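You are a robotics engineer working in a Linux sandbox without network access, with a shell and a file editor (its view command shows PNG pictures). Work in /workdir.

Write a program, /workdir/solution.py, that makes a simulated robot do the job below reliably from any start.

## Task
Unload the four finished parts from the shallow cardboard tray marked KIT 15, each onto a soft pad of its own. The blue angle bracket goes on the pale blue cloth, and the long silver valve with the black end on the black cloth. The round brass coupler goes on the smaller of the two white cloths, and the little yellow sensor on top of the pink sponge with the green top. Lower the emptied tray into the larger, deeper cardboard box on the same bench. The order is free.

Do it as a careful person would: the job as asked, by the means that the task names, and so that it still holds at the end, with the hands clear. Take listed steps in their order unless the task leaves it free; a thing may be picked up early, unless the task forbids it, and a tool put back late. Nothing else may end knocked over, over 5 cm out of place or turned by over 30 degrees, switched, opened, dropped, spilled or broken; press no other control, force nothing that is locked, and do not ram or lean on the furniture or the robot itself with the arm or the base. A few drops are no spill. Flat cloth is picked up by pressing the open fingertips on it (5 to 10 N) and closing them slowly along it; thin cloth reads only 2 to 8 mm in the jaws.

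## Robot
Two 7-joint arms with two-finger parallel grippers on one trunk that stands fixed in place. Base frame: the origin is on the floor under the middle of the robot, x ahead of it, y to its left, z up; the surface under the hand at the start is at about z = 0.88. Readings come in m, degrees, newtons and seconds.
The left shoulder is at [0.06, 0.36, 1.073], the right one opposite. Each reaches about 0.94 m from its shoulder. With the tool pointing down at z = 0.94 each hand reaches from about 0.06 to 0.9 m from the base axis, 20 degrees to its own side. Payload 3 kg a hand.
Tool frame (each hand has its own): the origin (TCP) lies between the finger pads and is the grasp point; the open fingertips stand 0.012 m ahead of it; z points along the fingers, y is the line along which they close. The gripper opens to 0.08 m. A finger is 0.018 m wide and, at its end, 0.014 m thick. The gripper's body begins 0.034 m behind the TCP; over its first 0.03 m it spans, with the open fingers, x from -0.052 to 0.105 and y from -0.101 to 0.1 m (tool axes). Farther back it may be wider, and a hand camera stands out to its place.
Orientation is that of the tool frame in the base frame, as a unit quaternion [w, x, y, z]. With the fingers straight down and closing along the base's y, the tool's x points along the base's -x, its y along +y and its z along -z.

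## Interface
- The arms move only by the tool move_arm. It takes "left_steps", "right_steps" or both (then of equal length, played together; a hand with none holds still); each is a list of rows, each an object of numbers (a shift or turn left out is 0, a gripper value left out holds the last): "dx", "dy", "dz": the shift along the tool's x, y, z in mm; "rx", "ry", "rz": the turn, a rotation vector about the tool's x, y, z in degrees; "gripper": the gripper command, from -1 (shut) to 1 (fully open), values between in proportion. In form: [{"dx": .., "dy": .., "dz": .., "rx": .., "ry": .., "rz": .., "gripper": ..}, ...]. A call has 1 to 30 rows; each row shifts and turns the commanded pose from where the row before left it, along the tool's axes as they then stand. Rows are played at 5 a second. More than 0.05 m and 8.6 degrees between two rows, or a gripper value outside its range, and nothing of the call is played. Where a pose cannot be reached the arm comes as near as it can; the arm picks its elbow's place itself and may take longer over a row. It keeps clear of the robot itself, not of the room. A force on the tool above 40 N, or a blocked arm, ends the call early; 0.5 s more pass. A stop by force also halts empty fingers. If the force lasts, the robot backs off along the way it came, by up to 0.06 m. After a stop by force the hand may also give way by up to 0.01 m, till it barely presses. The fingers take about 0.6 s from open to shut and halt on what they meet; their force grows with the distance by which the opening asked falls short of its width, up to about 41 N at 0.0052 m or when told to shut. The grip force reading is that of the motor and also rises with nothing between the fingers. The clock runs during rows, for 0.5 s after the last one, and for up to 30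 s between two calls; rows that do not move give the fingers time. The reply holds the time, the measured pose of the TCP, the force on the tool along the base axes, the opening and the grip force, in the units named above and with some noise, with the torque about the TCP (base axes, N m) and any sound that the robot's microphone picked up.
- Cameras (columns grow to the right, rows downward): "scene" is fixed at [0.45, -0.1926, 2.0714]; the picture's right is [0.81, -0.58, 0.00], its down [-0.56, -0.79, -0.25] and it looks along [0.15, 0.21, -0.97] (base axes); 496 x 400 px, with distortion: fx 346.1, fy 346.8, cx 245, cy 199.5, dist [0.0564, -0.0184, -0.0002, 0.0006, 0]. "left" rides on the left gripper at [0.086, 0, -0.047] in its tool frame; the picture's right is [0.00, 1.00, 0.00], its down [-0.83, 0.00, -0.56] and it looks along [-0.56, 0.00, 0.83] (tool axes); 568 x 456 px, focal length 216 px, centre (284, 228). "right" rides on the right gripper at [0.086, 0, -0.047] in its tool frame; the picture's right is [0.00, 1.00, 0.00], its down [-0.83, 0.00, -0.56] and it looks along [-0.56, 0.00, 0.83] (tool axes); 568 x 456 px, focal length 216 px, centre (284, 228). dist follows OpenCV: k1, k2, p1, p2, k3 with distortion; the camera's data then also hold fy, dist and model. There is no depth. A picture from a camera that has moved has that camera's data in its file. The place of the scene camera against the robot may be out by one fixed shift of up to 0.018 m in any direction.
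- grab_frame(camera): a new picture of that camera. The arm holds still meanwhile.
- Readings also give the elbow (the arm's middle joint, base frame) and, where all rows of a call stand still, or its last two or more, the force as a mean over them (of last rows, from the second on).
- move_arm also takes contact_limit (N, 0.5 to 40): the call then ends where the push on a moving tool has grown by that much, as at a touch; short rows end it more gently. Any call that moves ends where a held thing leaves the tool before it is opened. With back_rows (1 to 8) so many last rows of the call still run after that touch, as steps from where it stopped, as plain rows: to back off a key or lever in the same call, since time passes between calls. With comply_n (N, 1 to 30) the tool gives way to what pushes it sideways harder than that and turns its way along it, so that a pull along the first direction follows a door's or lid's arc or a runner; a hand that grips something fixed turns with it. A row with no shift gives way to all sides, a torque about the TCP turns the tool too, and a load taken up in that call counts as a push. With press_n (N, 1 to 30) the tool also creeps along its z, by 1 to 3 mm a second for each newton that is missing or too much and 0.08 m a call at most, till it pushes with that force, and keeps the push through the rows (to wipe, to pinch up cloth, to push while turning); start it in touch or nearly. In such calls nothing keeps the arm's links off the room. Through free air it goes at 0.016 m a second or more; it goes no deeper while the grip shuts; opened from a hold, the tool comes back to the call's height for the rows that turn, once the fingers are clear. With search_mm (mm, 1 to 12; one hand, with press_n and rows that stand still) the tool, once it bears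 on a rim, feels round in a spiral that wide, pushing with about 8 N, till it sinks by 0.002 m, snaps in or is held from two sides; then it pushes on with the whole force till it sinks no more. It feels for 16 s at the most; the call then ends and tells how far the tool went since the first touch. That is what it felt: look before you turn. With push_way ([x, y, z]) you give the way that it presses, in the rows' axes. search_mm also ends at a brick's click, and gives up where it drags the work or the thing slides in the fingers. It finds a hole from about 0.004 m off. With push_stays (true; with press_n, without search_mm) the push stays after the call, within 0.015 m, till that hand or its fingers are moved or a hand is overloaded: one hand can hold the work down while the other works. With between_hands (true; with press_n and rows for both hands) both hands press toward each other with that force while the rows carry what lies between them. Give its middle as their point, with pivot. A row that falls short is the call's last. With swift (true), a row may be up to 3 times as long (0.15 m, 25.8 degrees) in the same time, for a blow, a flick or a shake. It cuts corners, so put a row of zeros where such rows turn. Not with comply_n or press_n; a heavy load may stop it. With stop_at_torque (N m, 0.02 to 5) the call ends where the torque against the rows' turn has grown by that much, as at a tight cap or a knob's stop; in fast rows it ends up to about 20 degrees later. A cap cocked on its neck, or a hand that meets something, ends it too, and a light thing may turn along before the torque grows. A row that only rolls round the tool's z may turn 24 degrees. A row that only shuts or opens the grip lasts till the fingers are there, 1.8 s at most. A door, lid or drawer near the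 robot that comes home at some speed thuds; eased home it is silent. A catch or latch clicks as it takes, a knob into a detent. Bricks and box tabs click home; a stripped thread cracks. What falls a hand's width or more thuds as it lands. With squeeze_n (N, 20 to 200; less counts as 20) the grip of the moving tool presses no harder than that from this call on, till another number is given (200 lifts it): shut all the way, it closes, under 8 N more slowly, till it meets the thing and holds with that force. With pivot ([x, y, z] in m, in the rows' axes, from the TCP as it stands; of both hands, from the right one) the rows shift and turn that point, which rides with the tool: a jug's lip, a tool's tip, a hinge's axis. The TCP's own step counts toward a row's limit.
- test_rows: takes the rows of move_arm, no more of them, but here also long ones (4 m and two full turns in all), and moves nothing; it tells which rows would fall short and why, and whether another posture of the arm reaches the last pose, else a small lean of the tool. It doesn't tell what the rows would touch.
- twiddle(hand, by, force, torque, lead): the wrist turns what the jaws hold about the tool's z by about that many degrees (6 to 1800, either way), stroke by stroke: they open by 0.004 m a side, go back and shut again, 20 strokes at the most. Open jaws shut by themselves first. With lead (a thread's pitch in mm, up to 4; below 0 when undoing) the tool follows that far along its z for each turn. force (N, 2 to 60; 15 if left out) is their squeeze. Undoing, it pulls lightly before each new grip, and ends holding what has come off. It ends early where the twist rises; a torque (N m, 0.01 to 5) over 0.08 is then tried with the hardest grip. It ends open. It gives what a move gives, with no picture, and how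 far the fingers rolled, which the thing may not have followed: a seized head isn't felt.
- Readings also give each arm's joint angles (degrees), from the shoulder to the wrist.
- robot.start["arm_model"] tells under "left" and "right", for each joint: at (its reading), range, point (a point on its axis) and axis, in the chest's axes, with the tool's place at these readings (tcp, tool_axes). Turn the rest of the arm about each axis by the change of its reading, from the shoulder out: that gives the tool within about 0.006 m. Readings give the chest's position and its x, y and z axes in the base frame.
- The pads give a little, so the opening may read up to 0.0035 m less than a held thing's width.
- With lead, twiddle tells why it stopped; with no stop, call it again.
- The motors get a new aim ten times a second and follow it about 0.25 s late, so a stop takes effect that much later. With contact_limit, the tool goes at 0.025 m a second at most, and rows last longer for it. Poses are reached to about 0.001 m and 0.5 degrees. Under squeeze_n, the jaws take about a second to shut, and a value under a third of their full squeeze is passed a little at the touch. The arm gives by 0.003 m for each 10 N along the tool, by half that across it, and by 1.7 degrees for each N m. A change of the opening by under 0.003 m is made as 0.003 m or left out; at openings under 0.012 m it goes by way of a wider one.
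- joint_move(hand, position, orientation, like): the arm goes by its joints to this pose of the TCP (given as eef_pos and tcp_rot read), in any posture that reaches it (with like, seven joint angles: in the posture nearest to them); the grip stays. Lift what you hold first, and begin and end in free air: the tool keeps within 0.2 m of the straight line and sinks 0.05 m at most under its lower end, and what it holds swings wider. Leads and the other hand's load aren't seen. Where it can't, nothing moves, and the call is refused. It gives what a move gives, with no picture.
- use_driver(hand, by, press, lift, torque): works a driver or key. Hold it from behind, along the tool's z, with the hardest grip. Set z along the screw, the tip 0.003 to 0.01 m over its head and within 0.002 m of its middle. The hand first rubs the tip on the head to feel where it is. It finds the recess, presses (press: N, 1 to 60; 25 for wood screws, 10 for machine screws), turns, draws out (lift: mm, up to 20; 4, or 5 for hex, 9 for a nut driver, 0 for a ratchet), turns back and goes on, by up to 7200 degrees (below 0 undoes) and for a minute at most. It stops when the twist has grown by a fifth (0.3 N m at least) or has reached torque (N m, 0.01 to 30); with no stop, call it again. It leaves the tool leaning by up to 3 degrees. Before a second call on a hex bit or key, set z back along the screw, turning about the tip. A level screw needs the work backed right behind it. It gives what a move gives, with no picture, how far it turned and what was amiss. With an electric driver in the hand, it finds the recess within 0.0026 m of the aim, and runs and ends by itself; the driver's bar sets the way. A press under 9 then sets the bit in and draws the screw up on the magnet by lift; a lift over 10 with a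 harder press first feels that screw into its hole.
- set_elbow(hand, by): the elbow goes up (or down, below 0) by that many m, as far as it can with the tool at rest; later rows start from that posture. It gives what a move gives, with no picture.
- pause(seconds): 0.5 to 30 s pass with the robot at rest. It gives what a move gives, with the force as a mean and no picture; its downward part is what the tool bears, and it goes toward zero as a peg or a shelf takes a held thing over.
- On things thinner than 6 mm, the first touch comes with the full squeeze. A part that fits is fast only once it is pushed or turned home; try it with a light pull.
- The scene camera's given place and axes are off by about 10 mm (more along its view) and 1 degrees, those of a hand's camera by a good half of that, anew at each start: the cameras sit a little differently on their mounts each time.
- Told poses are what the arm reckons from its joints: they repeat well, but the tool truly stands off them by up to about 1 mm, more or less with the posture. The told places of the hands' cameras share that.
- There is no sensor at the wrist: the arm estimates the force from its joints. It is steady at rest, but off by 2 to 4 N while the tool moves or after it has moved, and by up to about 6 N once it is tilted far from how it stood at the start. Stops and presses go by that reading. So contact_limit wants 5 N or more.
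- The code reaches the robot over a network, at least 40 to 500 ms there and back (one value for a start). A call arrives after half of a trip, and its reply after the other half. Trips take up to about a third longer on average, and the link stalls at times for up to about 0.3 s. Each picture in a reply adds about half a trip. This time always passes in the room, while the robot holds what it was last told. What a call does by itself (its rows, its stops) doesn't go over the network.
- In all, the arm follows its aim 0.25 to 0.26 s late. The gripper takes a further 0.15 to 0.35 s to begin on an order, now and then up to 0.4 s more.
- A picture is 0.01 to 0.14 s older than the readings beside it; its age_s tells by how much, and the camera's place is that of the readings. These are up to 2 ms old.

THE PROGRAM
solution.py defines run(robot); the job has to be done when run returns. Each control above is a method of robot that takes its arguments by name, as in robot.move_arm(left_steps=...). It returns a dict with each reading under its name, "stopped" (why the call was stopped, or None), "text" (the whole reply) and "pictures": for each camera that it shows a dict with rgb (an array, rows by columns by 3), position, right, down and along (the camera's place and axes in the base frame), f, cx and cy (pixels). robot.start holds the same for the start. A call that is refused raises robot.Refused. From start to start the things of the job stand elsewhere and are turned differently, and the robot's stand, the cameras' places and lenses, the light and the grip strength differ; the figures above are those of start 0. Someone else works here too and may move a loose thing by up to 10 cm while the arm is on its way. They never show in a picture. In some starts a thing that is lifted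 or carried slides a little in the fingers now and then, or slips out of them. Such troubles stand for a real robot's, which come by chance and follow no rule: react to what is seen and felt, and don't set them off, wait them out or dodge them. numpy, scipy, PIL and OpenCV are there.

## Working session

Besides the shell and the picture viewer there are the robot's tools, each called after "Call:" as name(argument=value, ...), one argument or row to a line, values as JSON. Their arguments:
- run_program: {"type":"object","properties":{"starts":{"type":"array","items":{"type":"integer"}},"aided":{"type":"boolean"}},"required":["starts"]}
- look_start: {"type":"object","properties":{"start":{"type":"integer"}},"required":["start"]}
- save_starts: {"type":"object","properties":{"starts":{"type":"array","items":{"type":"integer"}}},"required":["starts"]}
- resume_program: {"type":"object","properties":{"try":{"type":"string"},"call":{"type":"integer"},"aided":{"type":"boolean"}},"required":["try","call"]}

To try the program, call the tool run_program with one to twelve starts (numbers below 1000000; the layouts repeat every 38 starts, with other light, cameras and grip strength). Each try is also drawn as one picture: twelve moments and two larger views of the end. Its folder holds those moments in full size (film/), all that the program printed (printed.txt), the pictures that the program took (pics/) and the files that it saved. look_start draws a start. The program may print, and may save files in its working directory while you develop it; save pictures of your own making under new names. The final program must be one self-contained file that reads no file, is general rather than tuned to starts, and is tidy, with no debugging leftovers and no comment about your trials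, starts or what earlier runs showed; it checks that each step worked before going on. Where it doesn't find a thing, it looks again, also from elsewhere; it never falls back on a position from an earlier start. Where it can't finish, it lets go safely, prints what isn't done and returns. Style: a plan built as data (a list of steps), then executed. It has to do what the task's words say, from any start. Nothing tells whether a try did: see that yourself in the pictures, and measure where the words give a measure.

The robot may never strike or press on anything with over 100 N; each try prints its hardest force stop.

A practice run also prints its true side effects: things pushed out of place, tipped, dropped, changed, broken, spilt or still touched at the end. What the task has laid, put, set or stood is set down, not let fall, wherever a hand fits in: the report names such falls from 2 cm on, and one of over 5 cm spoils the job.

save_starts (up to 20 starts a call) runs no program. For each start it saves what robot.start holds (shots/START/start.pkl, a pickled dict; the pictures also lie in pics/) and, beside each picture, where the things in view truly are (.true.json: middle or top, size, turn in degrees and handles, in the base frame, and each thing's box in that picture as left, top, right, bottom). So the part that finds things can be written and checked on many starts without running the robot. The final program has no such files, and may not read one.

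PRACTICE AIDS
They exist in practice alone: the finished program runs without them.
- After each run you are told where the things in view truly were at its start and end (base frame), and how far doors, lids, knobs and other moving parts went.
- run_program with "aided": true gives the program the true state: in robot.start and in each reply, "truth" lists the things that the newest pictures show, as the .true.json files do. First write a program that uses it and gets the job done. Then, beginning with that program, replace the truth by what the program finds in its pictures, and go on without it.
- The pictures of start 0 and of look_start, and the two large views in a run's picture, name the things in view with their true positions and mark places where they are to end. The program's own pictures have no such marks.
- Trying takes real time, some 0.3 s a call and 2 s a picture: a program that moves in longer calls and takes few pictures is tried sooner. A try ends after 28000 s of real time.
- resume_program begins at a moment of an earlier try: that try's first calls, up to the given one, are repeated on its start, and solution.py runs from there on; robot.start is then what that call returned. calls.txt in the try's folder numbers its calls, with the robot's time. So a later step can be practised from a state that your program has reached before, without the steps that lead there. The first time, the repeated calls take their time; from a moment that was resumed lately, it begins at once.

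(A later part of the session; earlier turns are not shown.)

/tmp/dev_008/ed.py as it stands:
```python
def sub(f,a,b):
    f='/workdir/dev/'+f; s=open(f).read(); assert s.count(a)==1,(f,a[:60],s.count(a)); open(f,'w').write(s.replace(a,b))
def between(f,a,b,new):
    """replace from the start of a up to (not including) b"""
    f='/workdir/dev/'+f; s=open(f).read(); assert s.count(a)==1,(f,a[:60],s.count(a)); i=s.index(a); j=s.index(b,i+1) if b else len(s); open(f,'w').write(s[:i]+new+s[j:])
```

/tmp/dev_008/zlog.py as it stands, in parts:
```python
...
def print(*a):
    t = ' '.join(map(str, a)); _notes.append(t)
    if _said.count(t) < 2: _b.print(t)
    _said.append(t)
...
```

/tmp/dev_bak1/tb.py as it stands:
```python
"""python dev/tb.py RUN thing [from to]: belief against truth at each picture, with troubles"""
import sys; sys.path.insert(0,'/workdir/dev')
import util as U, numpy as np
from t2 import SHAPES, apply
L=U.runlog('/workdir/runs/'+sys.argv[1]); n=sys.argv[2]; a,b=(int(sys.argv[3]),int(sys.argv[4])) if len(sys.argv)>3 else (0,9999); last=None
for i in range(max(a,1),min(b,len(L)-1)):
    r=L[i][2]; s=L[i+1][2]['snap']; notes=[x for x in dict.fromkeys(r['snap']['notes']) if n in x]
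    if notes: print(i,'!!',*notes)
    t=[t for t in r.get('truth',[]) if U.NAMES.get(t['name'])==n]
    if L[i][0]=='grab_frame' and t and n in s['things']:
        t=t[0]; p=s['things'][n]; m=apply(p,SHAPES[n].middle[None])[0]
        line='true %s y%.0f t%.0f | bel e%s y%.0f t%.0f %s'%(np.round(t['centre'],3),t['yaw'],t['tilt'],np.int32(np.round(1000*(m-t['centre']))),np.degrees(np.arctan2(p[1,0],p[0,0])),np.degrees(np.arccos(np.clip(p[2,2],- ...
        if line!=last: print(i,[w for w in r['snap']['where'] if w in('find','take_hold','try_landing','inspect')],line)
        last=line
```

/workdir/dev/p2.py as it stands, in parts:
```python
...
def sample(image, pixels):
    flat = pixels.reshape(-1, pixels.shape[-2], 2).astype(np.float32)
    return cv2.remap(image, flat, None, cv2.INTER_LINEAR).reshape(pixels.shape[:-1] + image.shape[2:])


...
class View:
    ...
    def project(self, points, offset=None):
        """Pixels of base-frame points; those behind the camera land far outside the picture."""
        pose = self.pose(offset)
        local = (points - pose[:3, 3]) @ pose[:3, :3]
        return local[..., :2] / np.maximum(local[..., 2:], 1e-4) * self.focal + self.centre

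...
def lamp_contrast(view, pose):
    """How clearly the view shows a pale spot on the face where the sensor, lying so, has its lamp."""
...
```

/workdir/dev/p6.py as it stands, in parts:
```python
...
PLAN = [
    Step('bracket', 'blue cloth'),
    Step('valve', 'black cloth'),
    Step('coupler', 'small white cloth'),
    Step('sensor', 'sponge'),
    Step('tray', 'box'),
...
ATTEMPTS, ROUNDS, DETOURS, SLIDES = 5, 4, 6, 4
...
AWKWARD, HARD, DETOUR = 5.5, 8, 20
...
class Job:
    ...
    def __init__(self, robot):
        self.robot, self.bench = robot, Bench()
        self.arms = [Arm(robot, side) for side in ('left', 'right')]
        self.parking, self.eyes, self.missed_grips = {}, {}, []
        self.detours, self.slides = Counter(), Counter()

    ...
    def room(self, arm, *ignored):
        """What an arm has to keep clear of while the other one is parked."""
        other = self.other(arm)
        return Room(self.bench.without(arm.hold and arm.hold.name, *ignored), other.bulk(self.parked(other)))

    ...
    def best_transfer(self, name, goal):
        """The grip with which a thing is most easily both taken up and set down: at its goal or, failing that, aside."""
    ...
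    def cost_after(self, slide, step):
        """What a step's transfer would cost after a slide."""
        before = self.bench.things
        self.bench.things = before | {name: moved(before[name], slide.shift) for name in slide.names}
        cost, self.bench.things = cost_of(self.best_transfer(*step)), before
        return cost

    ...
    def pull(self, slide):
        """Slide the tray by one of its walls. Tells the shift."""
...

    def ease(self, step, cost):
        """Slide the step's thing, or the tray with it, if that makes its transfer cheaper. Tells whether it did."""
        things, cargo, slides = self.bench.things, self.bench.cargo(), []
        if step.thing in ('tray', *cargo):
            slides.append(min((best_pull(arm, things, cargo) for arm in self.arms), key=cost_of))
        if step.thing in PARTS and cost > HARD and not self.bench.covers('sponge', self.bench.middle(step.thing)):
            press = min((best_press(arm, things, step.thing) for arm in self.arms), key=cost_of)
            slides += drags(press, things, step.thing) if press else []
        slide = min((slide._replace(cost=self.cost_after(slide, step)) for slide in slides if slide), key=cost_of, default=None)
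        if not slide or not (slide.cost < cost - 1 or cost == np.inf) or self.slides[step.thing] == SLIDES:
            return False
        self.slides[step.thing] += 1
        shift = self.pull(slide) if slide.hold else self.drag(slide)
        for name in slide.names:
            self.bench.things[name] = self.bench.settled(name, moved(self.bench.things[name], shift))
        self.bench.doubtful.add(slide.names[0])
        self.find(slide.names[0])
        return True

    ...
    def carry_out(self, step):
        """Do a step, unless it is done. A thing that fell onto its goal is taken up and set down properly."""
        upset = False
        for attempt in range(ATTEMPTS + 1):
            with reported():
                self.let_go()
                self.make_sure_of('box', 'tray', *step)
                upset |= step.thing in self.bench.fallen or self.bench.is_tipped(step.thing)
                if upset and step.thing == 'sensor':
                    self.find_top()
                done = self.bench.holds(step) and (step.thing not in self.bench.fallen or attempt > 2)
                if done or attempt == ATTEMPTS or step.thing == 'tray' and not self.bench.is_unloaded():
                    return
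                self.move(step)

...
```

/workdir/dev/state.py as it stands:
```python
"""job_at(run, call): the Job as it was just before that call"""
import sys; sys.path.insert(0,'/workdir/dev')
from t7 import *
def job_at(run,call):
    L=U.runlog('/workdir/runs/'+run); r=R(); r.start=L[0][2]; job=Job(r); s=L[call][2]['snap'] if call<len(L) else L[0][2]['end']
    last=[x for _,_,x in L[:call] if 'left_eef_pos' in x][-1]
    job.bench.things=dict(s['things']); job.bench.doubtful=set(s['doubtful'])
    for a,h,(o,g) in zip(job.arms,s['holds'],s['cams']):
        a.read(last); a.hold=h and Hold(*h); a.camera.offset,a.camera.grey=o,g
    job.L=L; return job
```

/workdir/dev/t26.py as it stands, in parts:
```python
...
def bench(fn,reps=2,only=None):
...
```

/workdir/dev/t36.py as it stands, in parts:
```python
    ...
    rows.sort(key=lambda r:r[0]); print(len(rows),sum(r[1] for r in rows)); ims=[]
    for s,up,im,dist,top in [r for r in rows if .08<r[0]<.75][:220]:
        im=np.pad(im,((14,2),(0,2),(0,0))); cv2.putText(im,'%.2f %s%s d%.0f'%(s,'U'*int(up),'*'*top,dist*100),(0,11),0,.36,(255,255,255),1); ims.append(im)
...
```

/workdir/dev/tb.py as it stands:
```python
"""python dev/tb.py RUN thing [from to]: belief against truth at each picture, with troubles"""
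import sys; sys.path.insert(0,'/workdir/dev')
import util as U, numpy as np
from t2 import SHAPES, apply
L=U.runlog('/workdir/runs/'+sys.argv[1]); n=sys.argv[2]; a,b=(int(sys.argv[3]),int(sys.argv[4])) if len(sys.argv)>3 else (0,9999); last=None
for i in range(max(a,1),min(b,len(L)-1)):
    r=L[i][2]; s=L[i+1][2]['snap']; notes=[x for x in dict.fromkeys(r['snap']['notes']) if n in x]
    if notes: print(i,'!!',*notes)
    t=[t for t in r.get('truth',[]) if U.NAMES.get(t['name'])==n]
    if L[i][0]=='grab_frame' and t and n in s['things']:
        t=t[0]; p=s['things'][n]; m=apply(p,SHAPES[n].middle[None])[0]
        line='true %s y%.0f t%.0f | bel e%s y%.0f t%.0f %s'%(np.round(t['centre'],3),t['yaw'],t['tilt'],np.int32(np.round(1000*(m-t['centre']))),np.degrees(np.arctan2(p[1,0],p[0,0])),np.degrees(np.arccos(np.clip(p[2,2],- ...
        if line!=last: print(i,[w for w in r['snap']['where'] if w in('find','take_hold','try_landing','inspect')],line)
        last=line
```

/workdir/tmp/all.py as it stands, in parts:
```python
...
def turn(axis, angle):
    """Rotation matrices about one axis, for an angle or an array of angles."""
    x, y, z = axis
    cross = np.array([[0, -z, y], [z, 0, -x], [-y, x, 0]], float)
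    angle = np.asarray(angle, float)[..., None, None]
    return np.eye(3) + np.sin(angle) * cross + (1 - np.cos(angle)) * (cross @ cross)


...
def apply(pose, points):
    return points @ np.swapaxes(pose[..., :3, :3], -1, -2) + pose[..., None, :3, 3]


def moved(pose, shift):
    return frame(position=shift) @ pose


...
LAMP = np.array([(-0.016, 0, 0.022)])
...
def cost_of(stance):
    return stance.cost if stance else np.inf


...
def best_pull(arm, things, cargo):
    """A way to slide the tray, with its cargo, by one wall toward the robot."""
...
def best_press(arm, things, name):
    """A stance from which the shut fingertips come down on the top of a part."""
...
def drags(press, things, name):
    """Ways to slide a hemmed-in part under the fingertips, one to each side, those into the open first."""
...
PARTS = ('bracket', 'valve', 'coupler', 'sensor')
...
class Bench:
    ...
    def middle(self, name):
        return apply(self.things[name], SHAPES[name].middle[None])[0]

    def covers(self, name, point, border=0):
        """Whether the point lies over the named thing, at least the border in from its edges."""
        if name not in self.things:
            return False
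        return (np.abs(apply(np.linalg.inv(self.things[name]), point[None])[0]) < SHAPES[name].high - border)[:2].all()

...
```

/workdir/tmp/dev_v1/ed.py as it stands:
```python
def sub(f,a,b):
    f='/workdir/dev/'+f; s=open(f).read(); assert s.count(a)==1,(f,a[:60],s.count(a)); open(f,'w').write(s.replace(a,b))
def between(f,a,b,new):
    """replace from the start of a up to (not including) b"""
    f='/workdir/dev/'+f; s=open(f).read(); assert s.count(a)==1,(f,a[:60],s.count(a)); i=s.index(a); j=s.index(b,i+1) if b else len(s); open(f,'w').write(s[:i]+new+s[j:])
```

View /workdir/tmp/a.png

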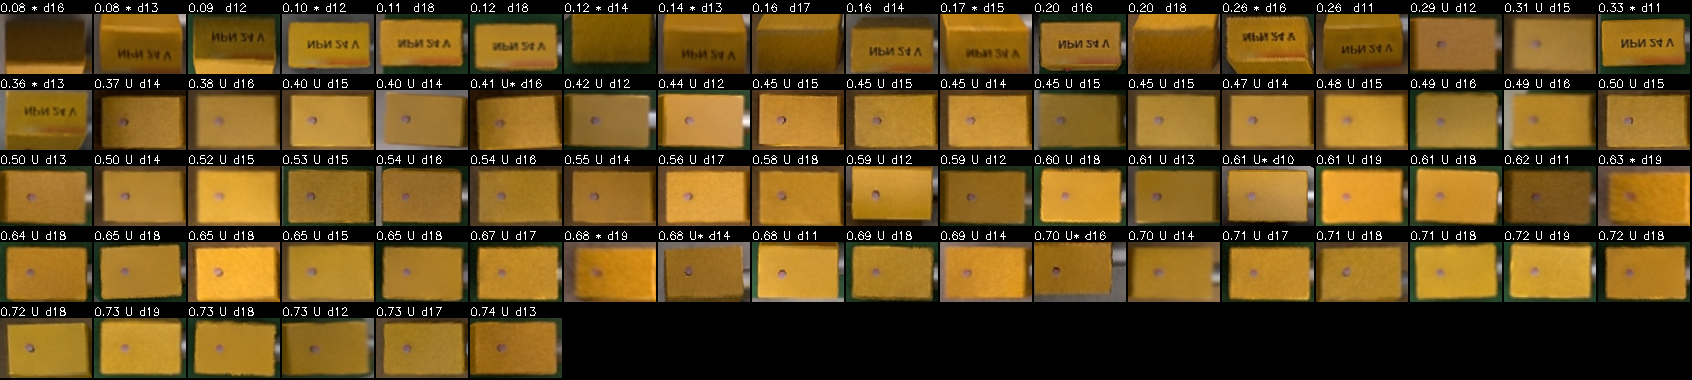

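```bash
cd /workdir; cat > tmp/e.py <<'EOF'
import sys; sys.path.insert(0,'/workdir/dev')
from ed import *
between('p2.py',"def lamp_contrast(view, pose):","def pad_edges",'''def lamp_contrast(view, pose):
    """How clearly the view shows a pale spot, and no print, on the face where the sensor, lying so, has its lamp."""
    spots = LAMP + np.mgrid[-5:6, -5:6, :1].reshape(3, -1).T / 1000
    ring = 0.005 * np.r_[[np.zeros(3)], turn(Z, np.radians(range(0, 360, 45))) @ X]
    around, beside = (sample(view.features, view.project(apply(pose, points)).clip(-9, 2000))
                      for points in (spots[:, None] + ring, spots + 0.014 * X))
    blue = around @ (1, -1, -1)
    return (blue[:, 0] - blue[:, 1:].max(1)).max() - 2 * beside[:, 0].std()


''')
EOF
python tmp/e.py; sed -i 's/if .08<r\[0\]<.75\]\[:220\]/if -.06<r[0]<.42][:220]/' dev/t36.py; OMP_NUM_THREADS=1 timeout 400 python dev/t36.py
```

```text
255 183
```

View /workdir/tmp/a.png

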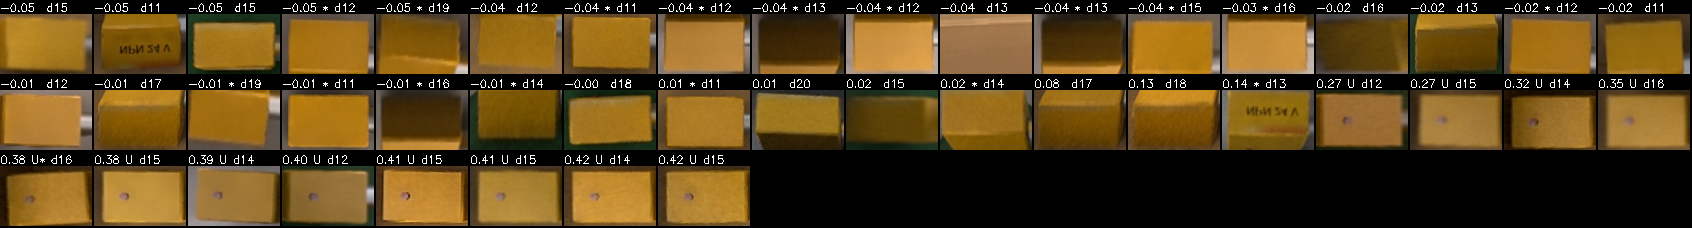

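```bash
cd /workdir; timeout 100 python dev/tb.py 021_start19 valve | cut -c1-200; timeout 100 python dev/tr.py 021_start19 30 130 | cut -c1-160 | grep -v 'set_fingers' | grep -E 'pic|!!|->|ease' | head -70
```

```text
12 ['take_hold'] true [0.515 0.144 0.904] y-90 t0 | bel e[1 0 6] y-90 t0 
22 ['find'] true [0.515 0.144 0.904] y-90 t0 | bel e[ 0 -1  6] y-91 t0 
45 ['take_hold'] true [0.515 0.144 0.904] y-90 t0 | bel e[0 2 6] y-90 t0 
53 !! <dropped valve on wall>
55 ['find'] true [0.437 0.145 0.895] y-90 t90 | bel e[28  1 11] y-90 t0 DOUBT
57 ['find'] true [0.437 0.145 0.895] y-90 t90 | bel e[13  0  0] y-100 t90 
66 ['find'] true [0.405 0.087 0.895] y-90 t90 | bel e[11 -3  0] y-100 t90 DOUBT
68 ['find'] true [0.405 0.087 0.895] y-90 t90 | bel e[-7  2  0] y-92 t90 
77 ['find'] true [0.417 0.02  0.895] y-90 t90 | bel e[-6  0  0] y-92 t90 DOUBT
79 ['find'] true [0.417 0.02  0.895] y-90 t90 | bel e[-5  1  0] y-92 t90 
88 ['find'] true [0.425 0.007 0.895] y-91 t90 | bel e[-3 -3  0] y-92 t90 DOUBT
90 ['find'] true [0.425 0.007 0.895] y-91 t90 | bel e[-6  2  0] y-92 t90 
99 ['find'] true [ 0.438 -0.003  0.895] y-94 t90 | bel e[-4  0  0] y-92 t90 DOUBT
101 ['find'] true [ 0.438 -0.003  0.895] y-94 t90 | bel e[-6  2  0] y-95 t90 
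155 ['find'] true [ 0.438 -0.003  0.895] y-94 t90 | bel e[-6  0  0] y-93 t90 
159 ['find'] true [ 0.438 -0.003  0.895] y-94 t90 | bel e[-6  0  0] y-95 t90 
229 ['try_landing'] true [ 0.438 -0.003  0.895] y-94 t90 | bel e[-7  0  0] y-95 t90 
238 [] true [ 0.438 -0.003  0.895] y-94 t90 | bel e[-8  0  0] y-93 t90 
245 ['inspect'] true [ 0.438 -0.003  0.895] y-94 t90 | bel e[-8  0  0] y-93 t90 DOUBT
246 !! there is no way to carry the valve to the black cloth
249 ['find'] true [ 0.438 -0.003  0.895] y-94 t90 | bel e[-7  1  0] y-94 t90 DOUBT
250 !! there is no way to carry the valve to the black cloth
253 ['find'] true [ 0.438 -0.003  0.895] y-94 t90 | bel e[-7  0  0] y-94 t90 DOUBT
254 !! there is no way to carry the valve to the black cloth
257 ['find'] true [ 0.438 -0.003  0.895] y-94 t90 | bel e[-6  0  0] y-95 t90 DOUBT
258 !! there is no way to carry the valve to the black cloth
261 ['find'] true [ 0.438 -0.003  0.895] y-94 t90 | bel e[-7  0  0] y-93 t90 DOUBT
262 !! there is no way to carry the valve to the black cloth
265 ['find'] true [ 0.438 -0.003  0.895] y-94 t90 | bel e[-7  0  0] y-94 t90 DOUBT
266 !! there is no way to carry the valve to the black cloth
269 ['find'] true [ 0.438 -0.003  0.895] y-94 t90 | bel e[-7  1  0] y-94 t90 DOUBT
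270 !! there is no way to carry the valve to the black cloth
273 ['find'] true [ 0.438 -0.003  0.895] y-94 t90 | bel e[-7  0  0] y-93 t90 DOUBT
274 !! there is no way to carry the valve to the black cloth
277 ['find'] true [ 0.438 -0.003  0.895] y-94 t90 | bel e[-7  0  0] y-95 t90 DOUBT
278 !! there is no way to carry the valve to the black cloth
281 ['find'] true [ 0.438 -0.003  0.895] y-94 t90 | bel e[-7  0  0] y-93 t90 DOUBT
282 !! there is no way to carry the valve to the black cloth
285 ['find'] true [ 0.438 -0.003  0.895] y-94 t90 | bel e[-7  0  0] y-94 t90 DOUBT
286 !! there is no way to carry the valve to the black cloth
289 ['find'] true [ 0.438 -0.003  0.895] y-94 t90 | bel e[-7  1  0] y-95 t90 DOUBT
290 !! there is no way to carry the valve to the black cloth
293 ['find'] true [ 0.438 -0.003  0.895] y-94 t90 | bel e[-7  0  0] y-93 t90 DOUBT
294 !! there is no way to carry the valve to the black cloth
297 ['find'] true [ 0.438 -0.003  0.895] y-94 t90 | bel e[-6  1  0] y-95 t90 DOUBT
298 !! there is no way to carry the valve to the black cloth
301 ['find'] true [ 0.438 -0.003  0.895] y-94 t90 | bel e[-7  0  0] y-93 t90 DOUBT
302 !! there is no way to carry the valve to the black cloth
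305 ['find'] true [ 0.438 -0.003  0.895] y-94 t90 | bel e[-7  0  0] y-94 t90 
33 pic l "
      -> bracket(0.894,0.189 tilted)e24
39 m l 84 0.894 0.190 0.972 o27.0 _sab/release 
40 pic l 
45 pic r take_hold
      -> sensor(0.517,0.258)e4
52 m r 109 0.465 0.148 1.033 o59.7 _sab/lose/release 
      !! <dropped valve on wall>
55 pic r find/look_at
57 pic r "
      -> valve(0.424,0.149 tilted)e14 doubt=
58 j r 123 0.443 0.163 0.991 o79.7 ease/drag 
60 m r 126 0.443 0.164 0.956 o0.0 ease/drag 
64 j r 139 0.419 0.090 1.101 o0.0 ease/find/look_at 
66 pic r ease/find/look_at
68 pic r "
      -> valve(0.424,0.088 tilted)e19 doubt=
69 j r 154 0.408 0.105 0.990 o80.1 ease/drag 
71 m r 157 0.409 0.106 0.955 o0.0 ease/drag 
75 j r 167 0.406 0.023 1.101 o0.0 ease/find/look_at 
77 pic r ease/find/look_at
79 pic r "
      -> doubt=
80 j r 181 0.422 0.038 0.990 o80.1 ease/drag 
82 m r 184 0.422 0.038 0.955 o0.0 ease/drag 
86 j r 194 0.422 -0.046 1.101 o0.0 ease/find/look_at 
88 pic r ease/find/look_at
90 pic r "
      -> valve(0.445,0.008 tilted)e20 doubt=
91 j r 206 0.429 0.025 0.990 o80.1 ease/drag 
93 m r 209 0.428 0.025 0.955 o0.0 ease/drag 
97 j r 217 0.338 -0.058 1.101 o0.0 ease/find/look_at 
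99 pic r ease/find/look_at
101 pic r "
      -> doubt=
105 pic l take_hold
111 pic l "
      -> small white cloth(0.942,0.464)e4 coupler(0.930,0.459)e2
113 pic l "
      -> coupler(0.927,0.453)e1
119 m l 259 0.930 0.455 0.965 o46.9 _sab/release 
120 pic l 
      -> coupler(0.932,0.456)e2
124 pic l take_hold
```

View /workdir/runs/021_start19/film.png

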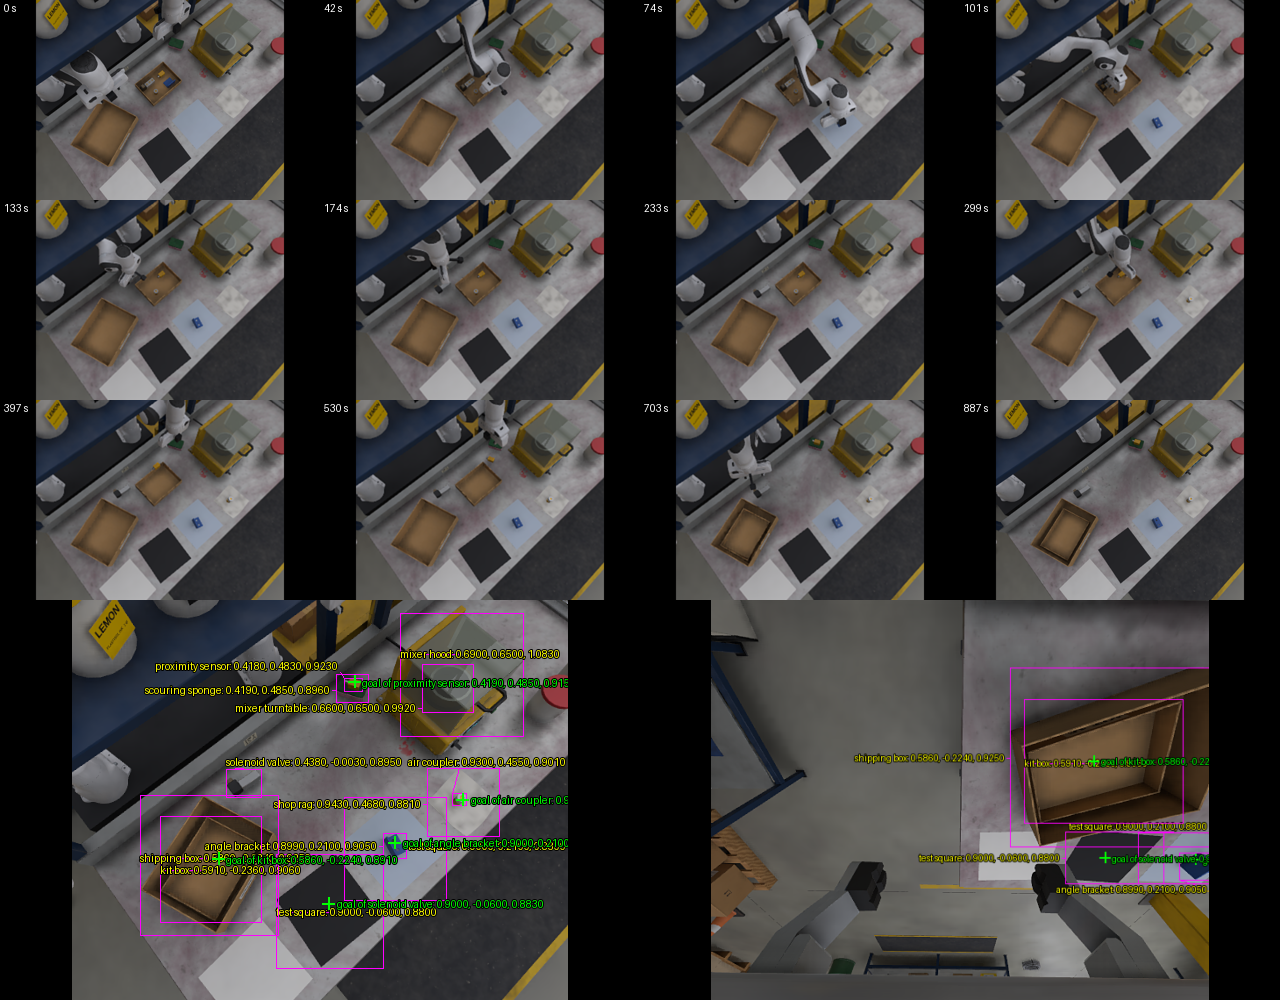

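```bash
cd /workdir; cat > tmp/e.py <<'EOF'
import sys; sys.path.insert(0,'/workdir/dev')
from ed import *
sub('p6.py',"self.detours, self.slides = Counter(), Counter()","self.detours, self.slides, self.visits = Counter(), Counter(), Counter()")
between('p6.py',"    def ease(self, step, cost):","        shift = self.pull(slide)",'''    def best_slide(self, step, cost):
        """The slide of the step's thing, or of the tray with it, after which its transfer costs least."""
        things, cargo, slides = self.bench.things, self.bench.cargo(), []
        if step.thing in ('tray', *cargo):
            slides.append(min((best_pull(arm, things, cargo) for arm in self.arms), key=cost_of))
        if step.thing in PARTS and cost > HARD and not self.bench.covers('sponge', self.bench.middle(step.thing)):
            press = min((best_press(arm, things, step.thing) for arm in self.arms), key=cost_of)
            slides += drags(press, things, step.thing) if press else []
        slides = [slide._replace(cost=self.cost_after(slide, step)) for slide in slides if slide]
        return min(slides, key=cost_of, default=None)

    def ease(self, step, cost):
        """Make a slide if that makes the transfer cheaper. Tells whether it did.

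        A thing that no single slide frees is slid toward the open, but only once the other steps have made room."""
        stuck = cost == np.inf
        slide = self.best_slide(step, cost) if stuck or self.slides[step.thing] < SLIDES else None
        if not slide or not (slide.cost < cost - 1 or stuck and self.visits[step.thing] > 1):
            return False
        self.slides[step.thing] += 1
''')
sub('p6.py',"""        upset = False
""","""        upset = False
        self.visits[step.thing] += 1
""")
EOF
python tmp/e.py; cat > tmp/x.py <<'EOF'
import sys; sys.path.insert(0,'/workdir/dev')
from state import *
for c,gone in ((58,False),(58,True),(250,False)):
    job=job_at('021_start19',c); step=PLAN[1]; b=job.bench
    if gone:
        e=job.L[0][2]['end']['things']; b.things={**e,'valve':b.things['valve']}
    for k in range(4):
        t=time.process_time(); cost=cost_of(job.best_transfer(*step)); print(c,gone,b.middle('valve'),cost,end=' ')
        if cost<HARD: print(); break
        s=job.best_slide(step,cost); print(s and (s.shift,s.cost),'%.0fs'%(time.process_time()-t))
        if not s or c==58 and not gone: break
        b.things['valve']=moved(b.things['valve'],s.shift)
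EOF
OMP_NUM_THREADS=1 timeout 500 python tmp/x.py
```

```text
58 False [0.45  0.145 0.895] inf (array([-0.035, -0.061,  0.   ]), inf) 1s
58 True [0.45  0.145 0.895] inf (array([ 0.035, -0.061,  0.   ]), np.float64(2.761886434145845)) 6s
58 True [0.485 0.084 0.895] 2.761886434145845 
250 False [ 0.431 -0.002  0.895] inf (array([ 0.019, -0.007,  0.   ]), np.float64(2.9789558709211645)) 5s
250 False [ 0.45  -0.009  0.895] 2.9789558709211645 
```

```bash
cd /workdir; seq 0 27 | sed 's/$/:0/' | OMP_NUM_THREADS=1 timeout 570 xargs -P2 -n1 python dev/mock.py 2>&1 | cut -c1-200
```

```text
0:0 | ok | n58 cpu13 z1.11 | 
1:0 | ok | n62 cpu14 z1.11 | 
2:0 | ok | n61 cpu12 z1.11 | 
3:0 | ok | n58 cpu18 z1.12 | (np.float64(0.0), 'swing')
4:0 | ok | n57 cpu13 z1.11 | 
5:0 | ok | n60 cpu14 z1.11 | 
6:0 | ok | n58 cpu12 z1.11 | 
7:0 | ok | n65 cpu15 z1.11 | 
8:0 | ok | n63 cpu16 z1.11 | (np.float64(-0.003), 'swing')
9:0 | ok | n62 cpu15 z1.11 | 
10:0 | ok | n61 cpu13 z1.11 |  | <line marginal>
11:0 | ok | n64 cpu16 z1.11 |  | <pull>
12:0 | ok | n66 cpu18 z1.11 | (np.float64(0.002), 'swing')
13:0 | ok | n65 cpu17 z1.11 | (np.float64(-0.001), 'swing')
14:0 | ok | n65 cpu15 z1.11 | 
15:0 | ok | n60 cpu12 z1.11 | 
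16:0 | ok | n65 cpu17 z1.11 | 
17:0 | ok | n61 cpu16 z1.11 | (np.float64(0.001), 'swing')
18:0 | ok | n66 cpu16 z1.11 | 
19:0 | ok | n69 cpu15 z1.11 | 
20:0 | ok | n62 cpu16 z1.11 | (np.float64(-0.008), 'swing')
21:0 | ok | n65 cpu15 z1.11 | (np.float64(-0.008), 'swing')
22:0 | ok | n66 cpu16 z1.11 |  | <pull>
23:0 | ok | n70 cpu17 z1.11 | (np.float64(-0.004), 'swing')
24:0 | ok | n65 cpu15 z1.11 | (np.float64(-0.012), 'swing')
25:0 | ok | n64 cpu20 z1.11 | (np.float64(0.002), 'swing')
26:0 | ok | n71 cpu17 z1.11 | (np.float64(-0.012), 'swing')
27:0 | ok | n71 cpu32 z1.11 |  | the left arm has no clear way
```

```bash
cd /workdir; ls; wc -l dev/p*.py; cat dev/build.sh
```

```text
__pycache__
dev
pics
runs
shots
solution.py
start0
tmp
  179 dev/p0.py
  403 dev/p2.py
  170 dev/p3.py
  384 dev/p4.py
  152 dev/p5.py
  457 dev/p6.py
 1745 total
#!/bin/sh
# dev/build.sh [final]
cd /workdir; if [ "$1" = final ]; then cat dev/p[0-9].py > solution.py; else cat dev/p[0-9].py dev/zlog.py > solution.py; fi
```

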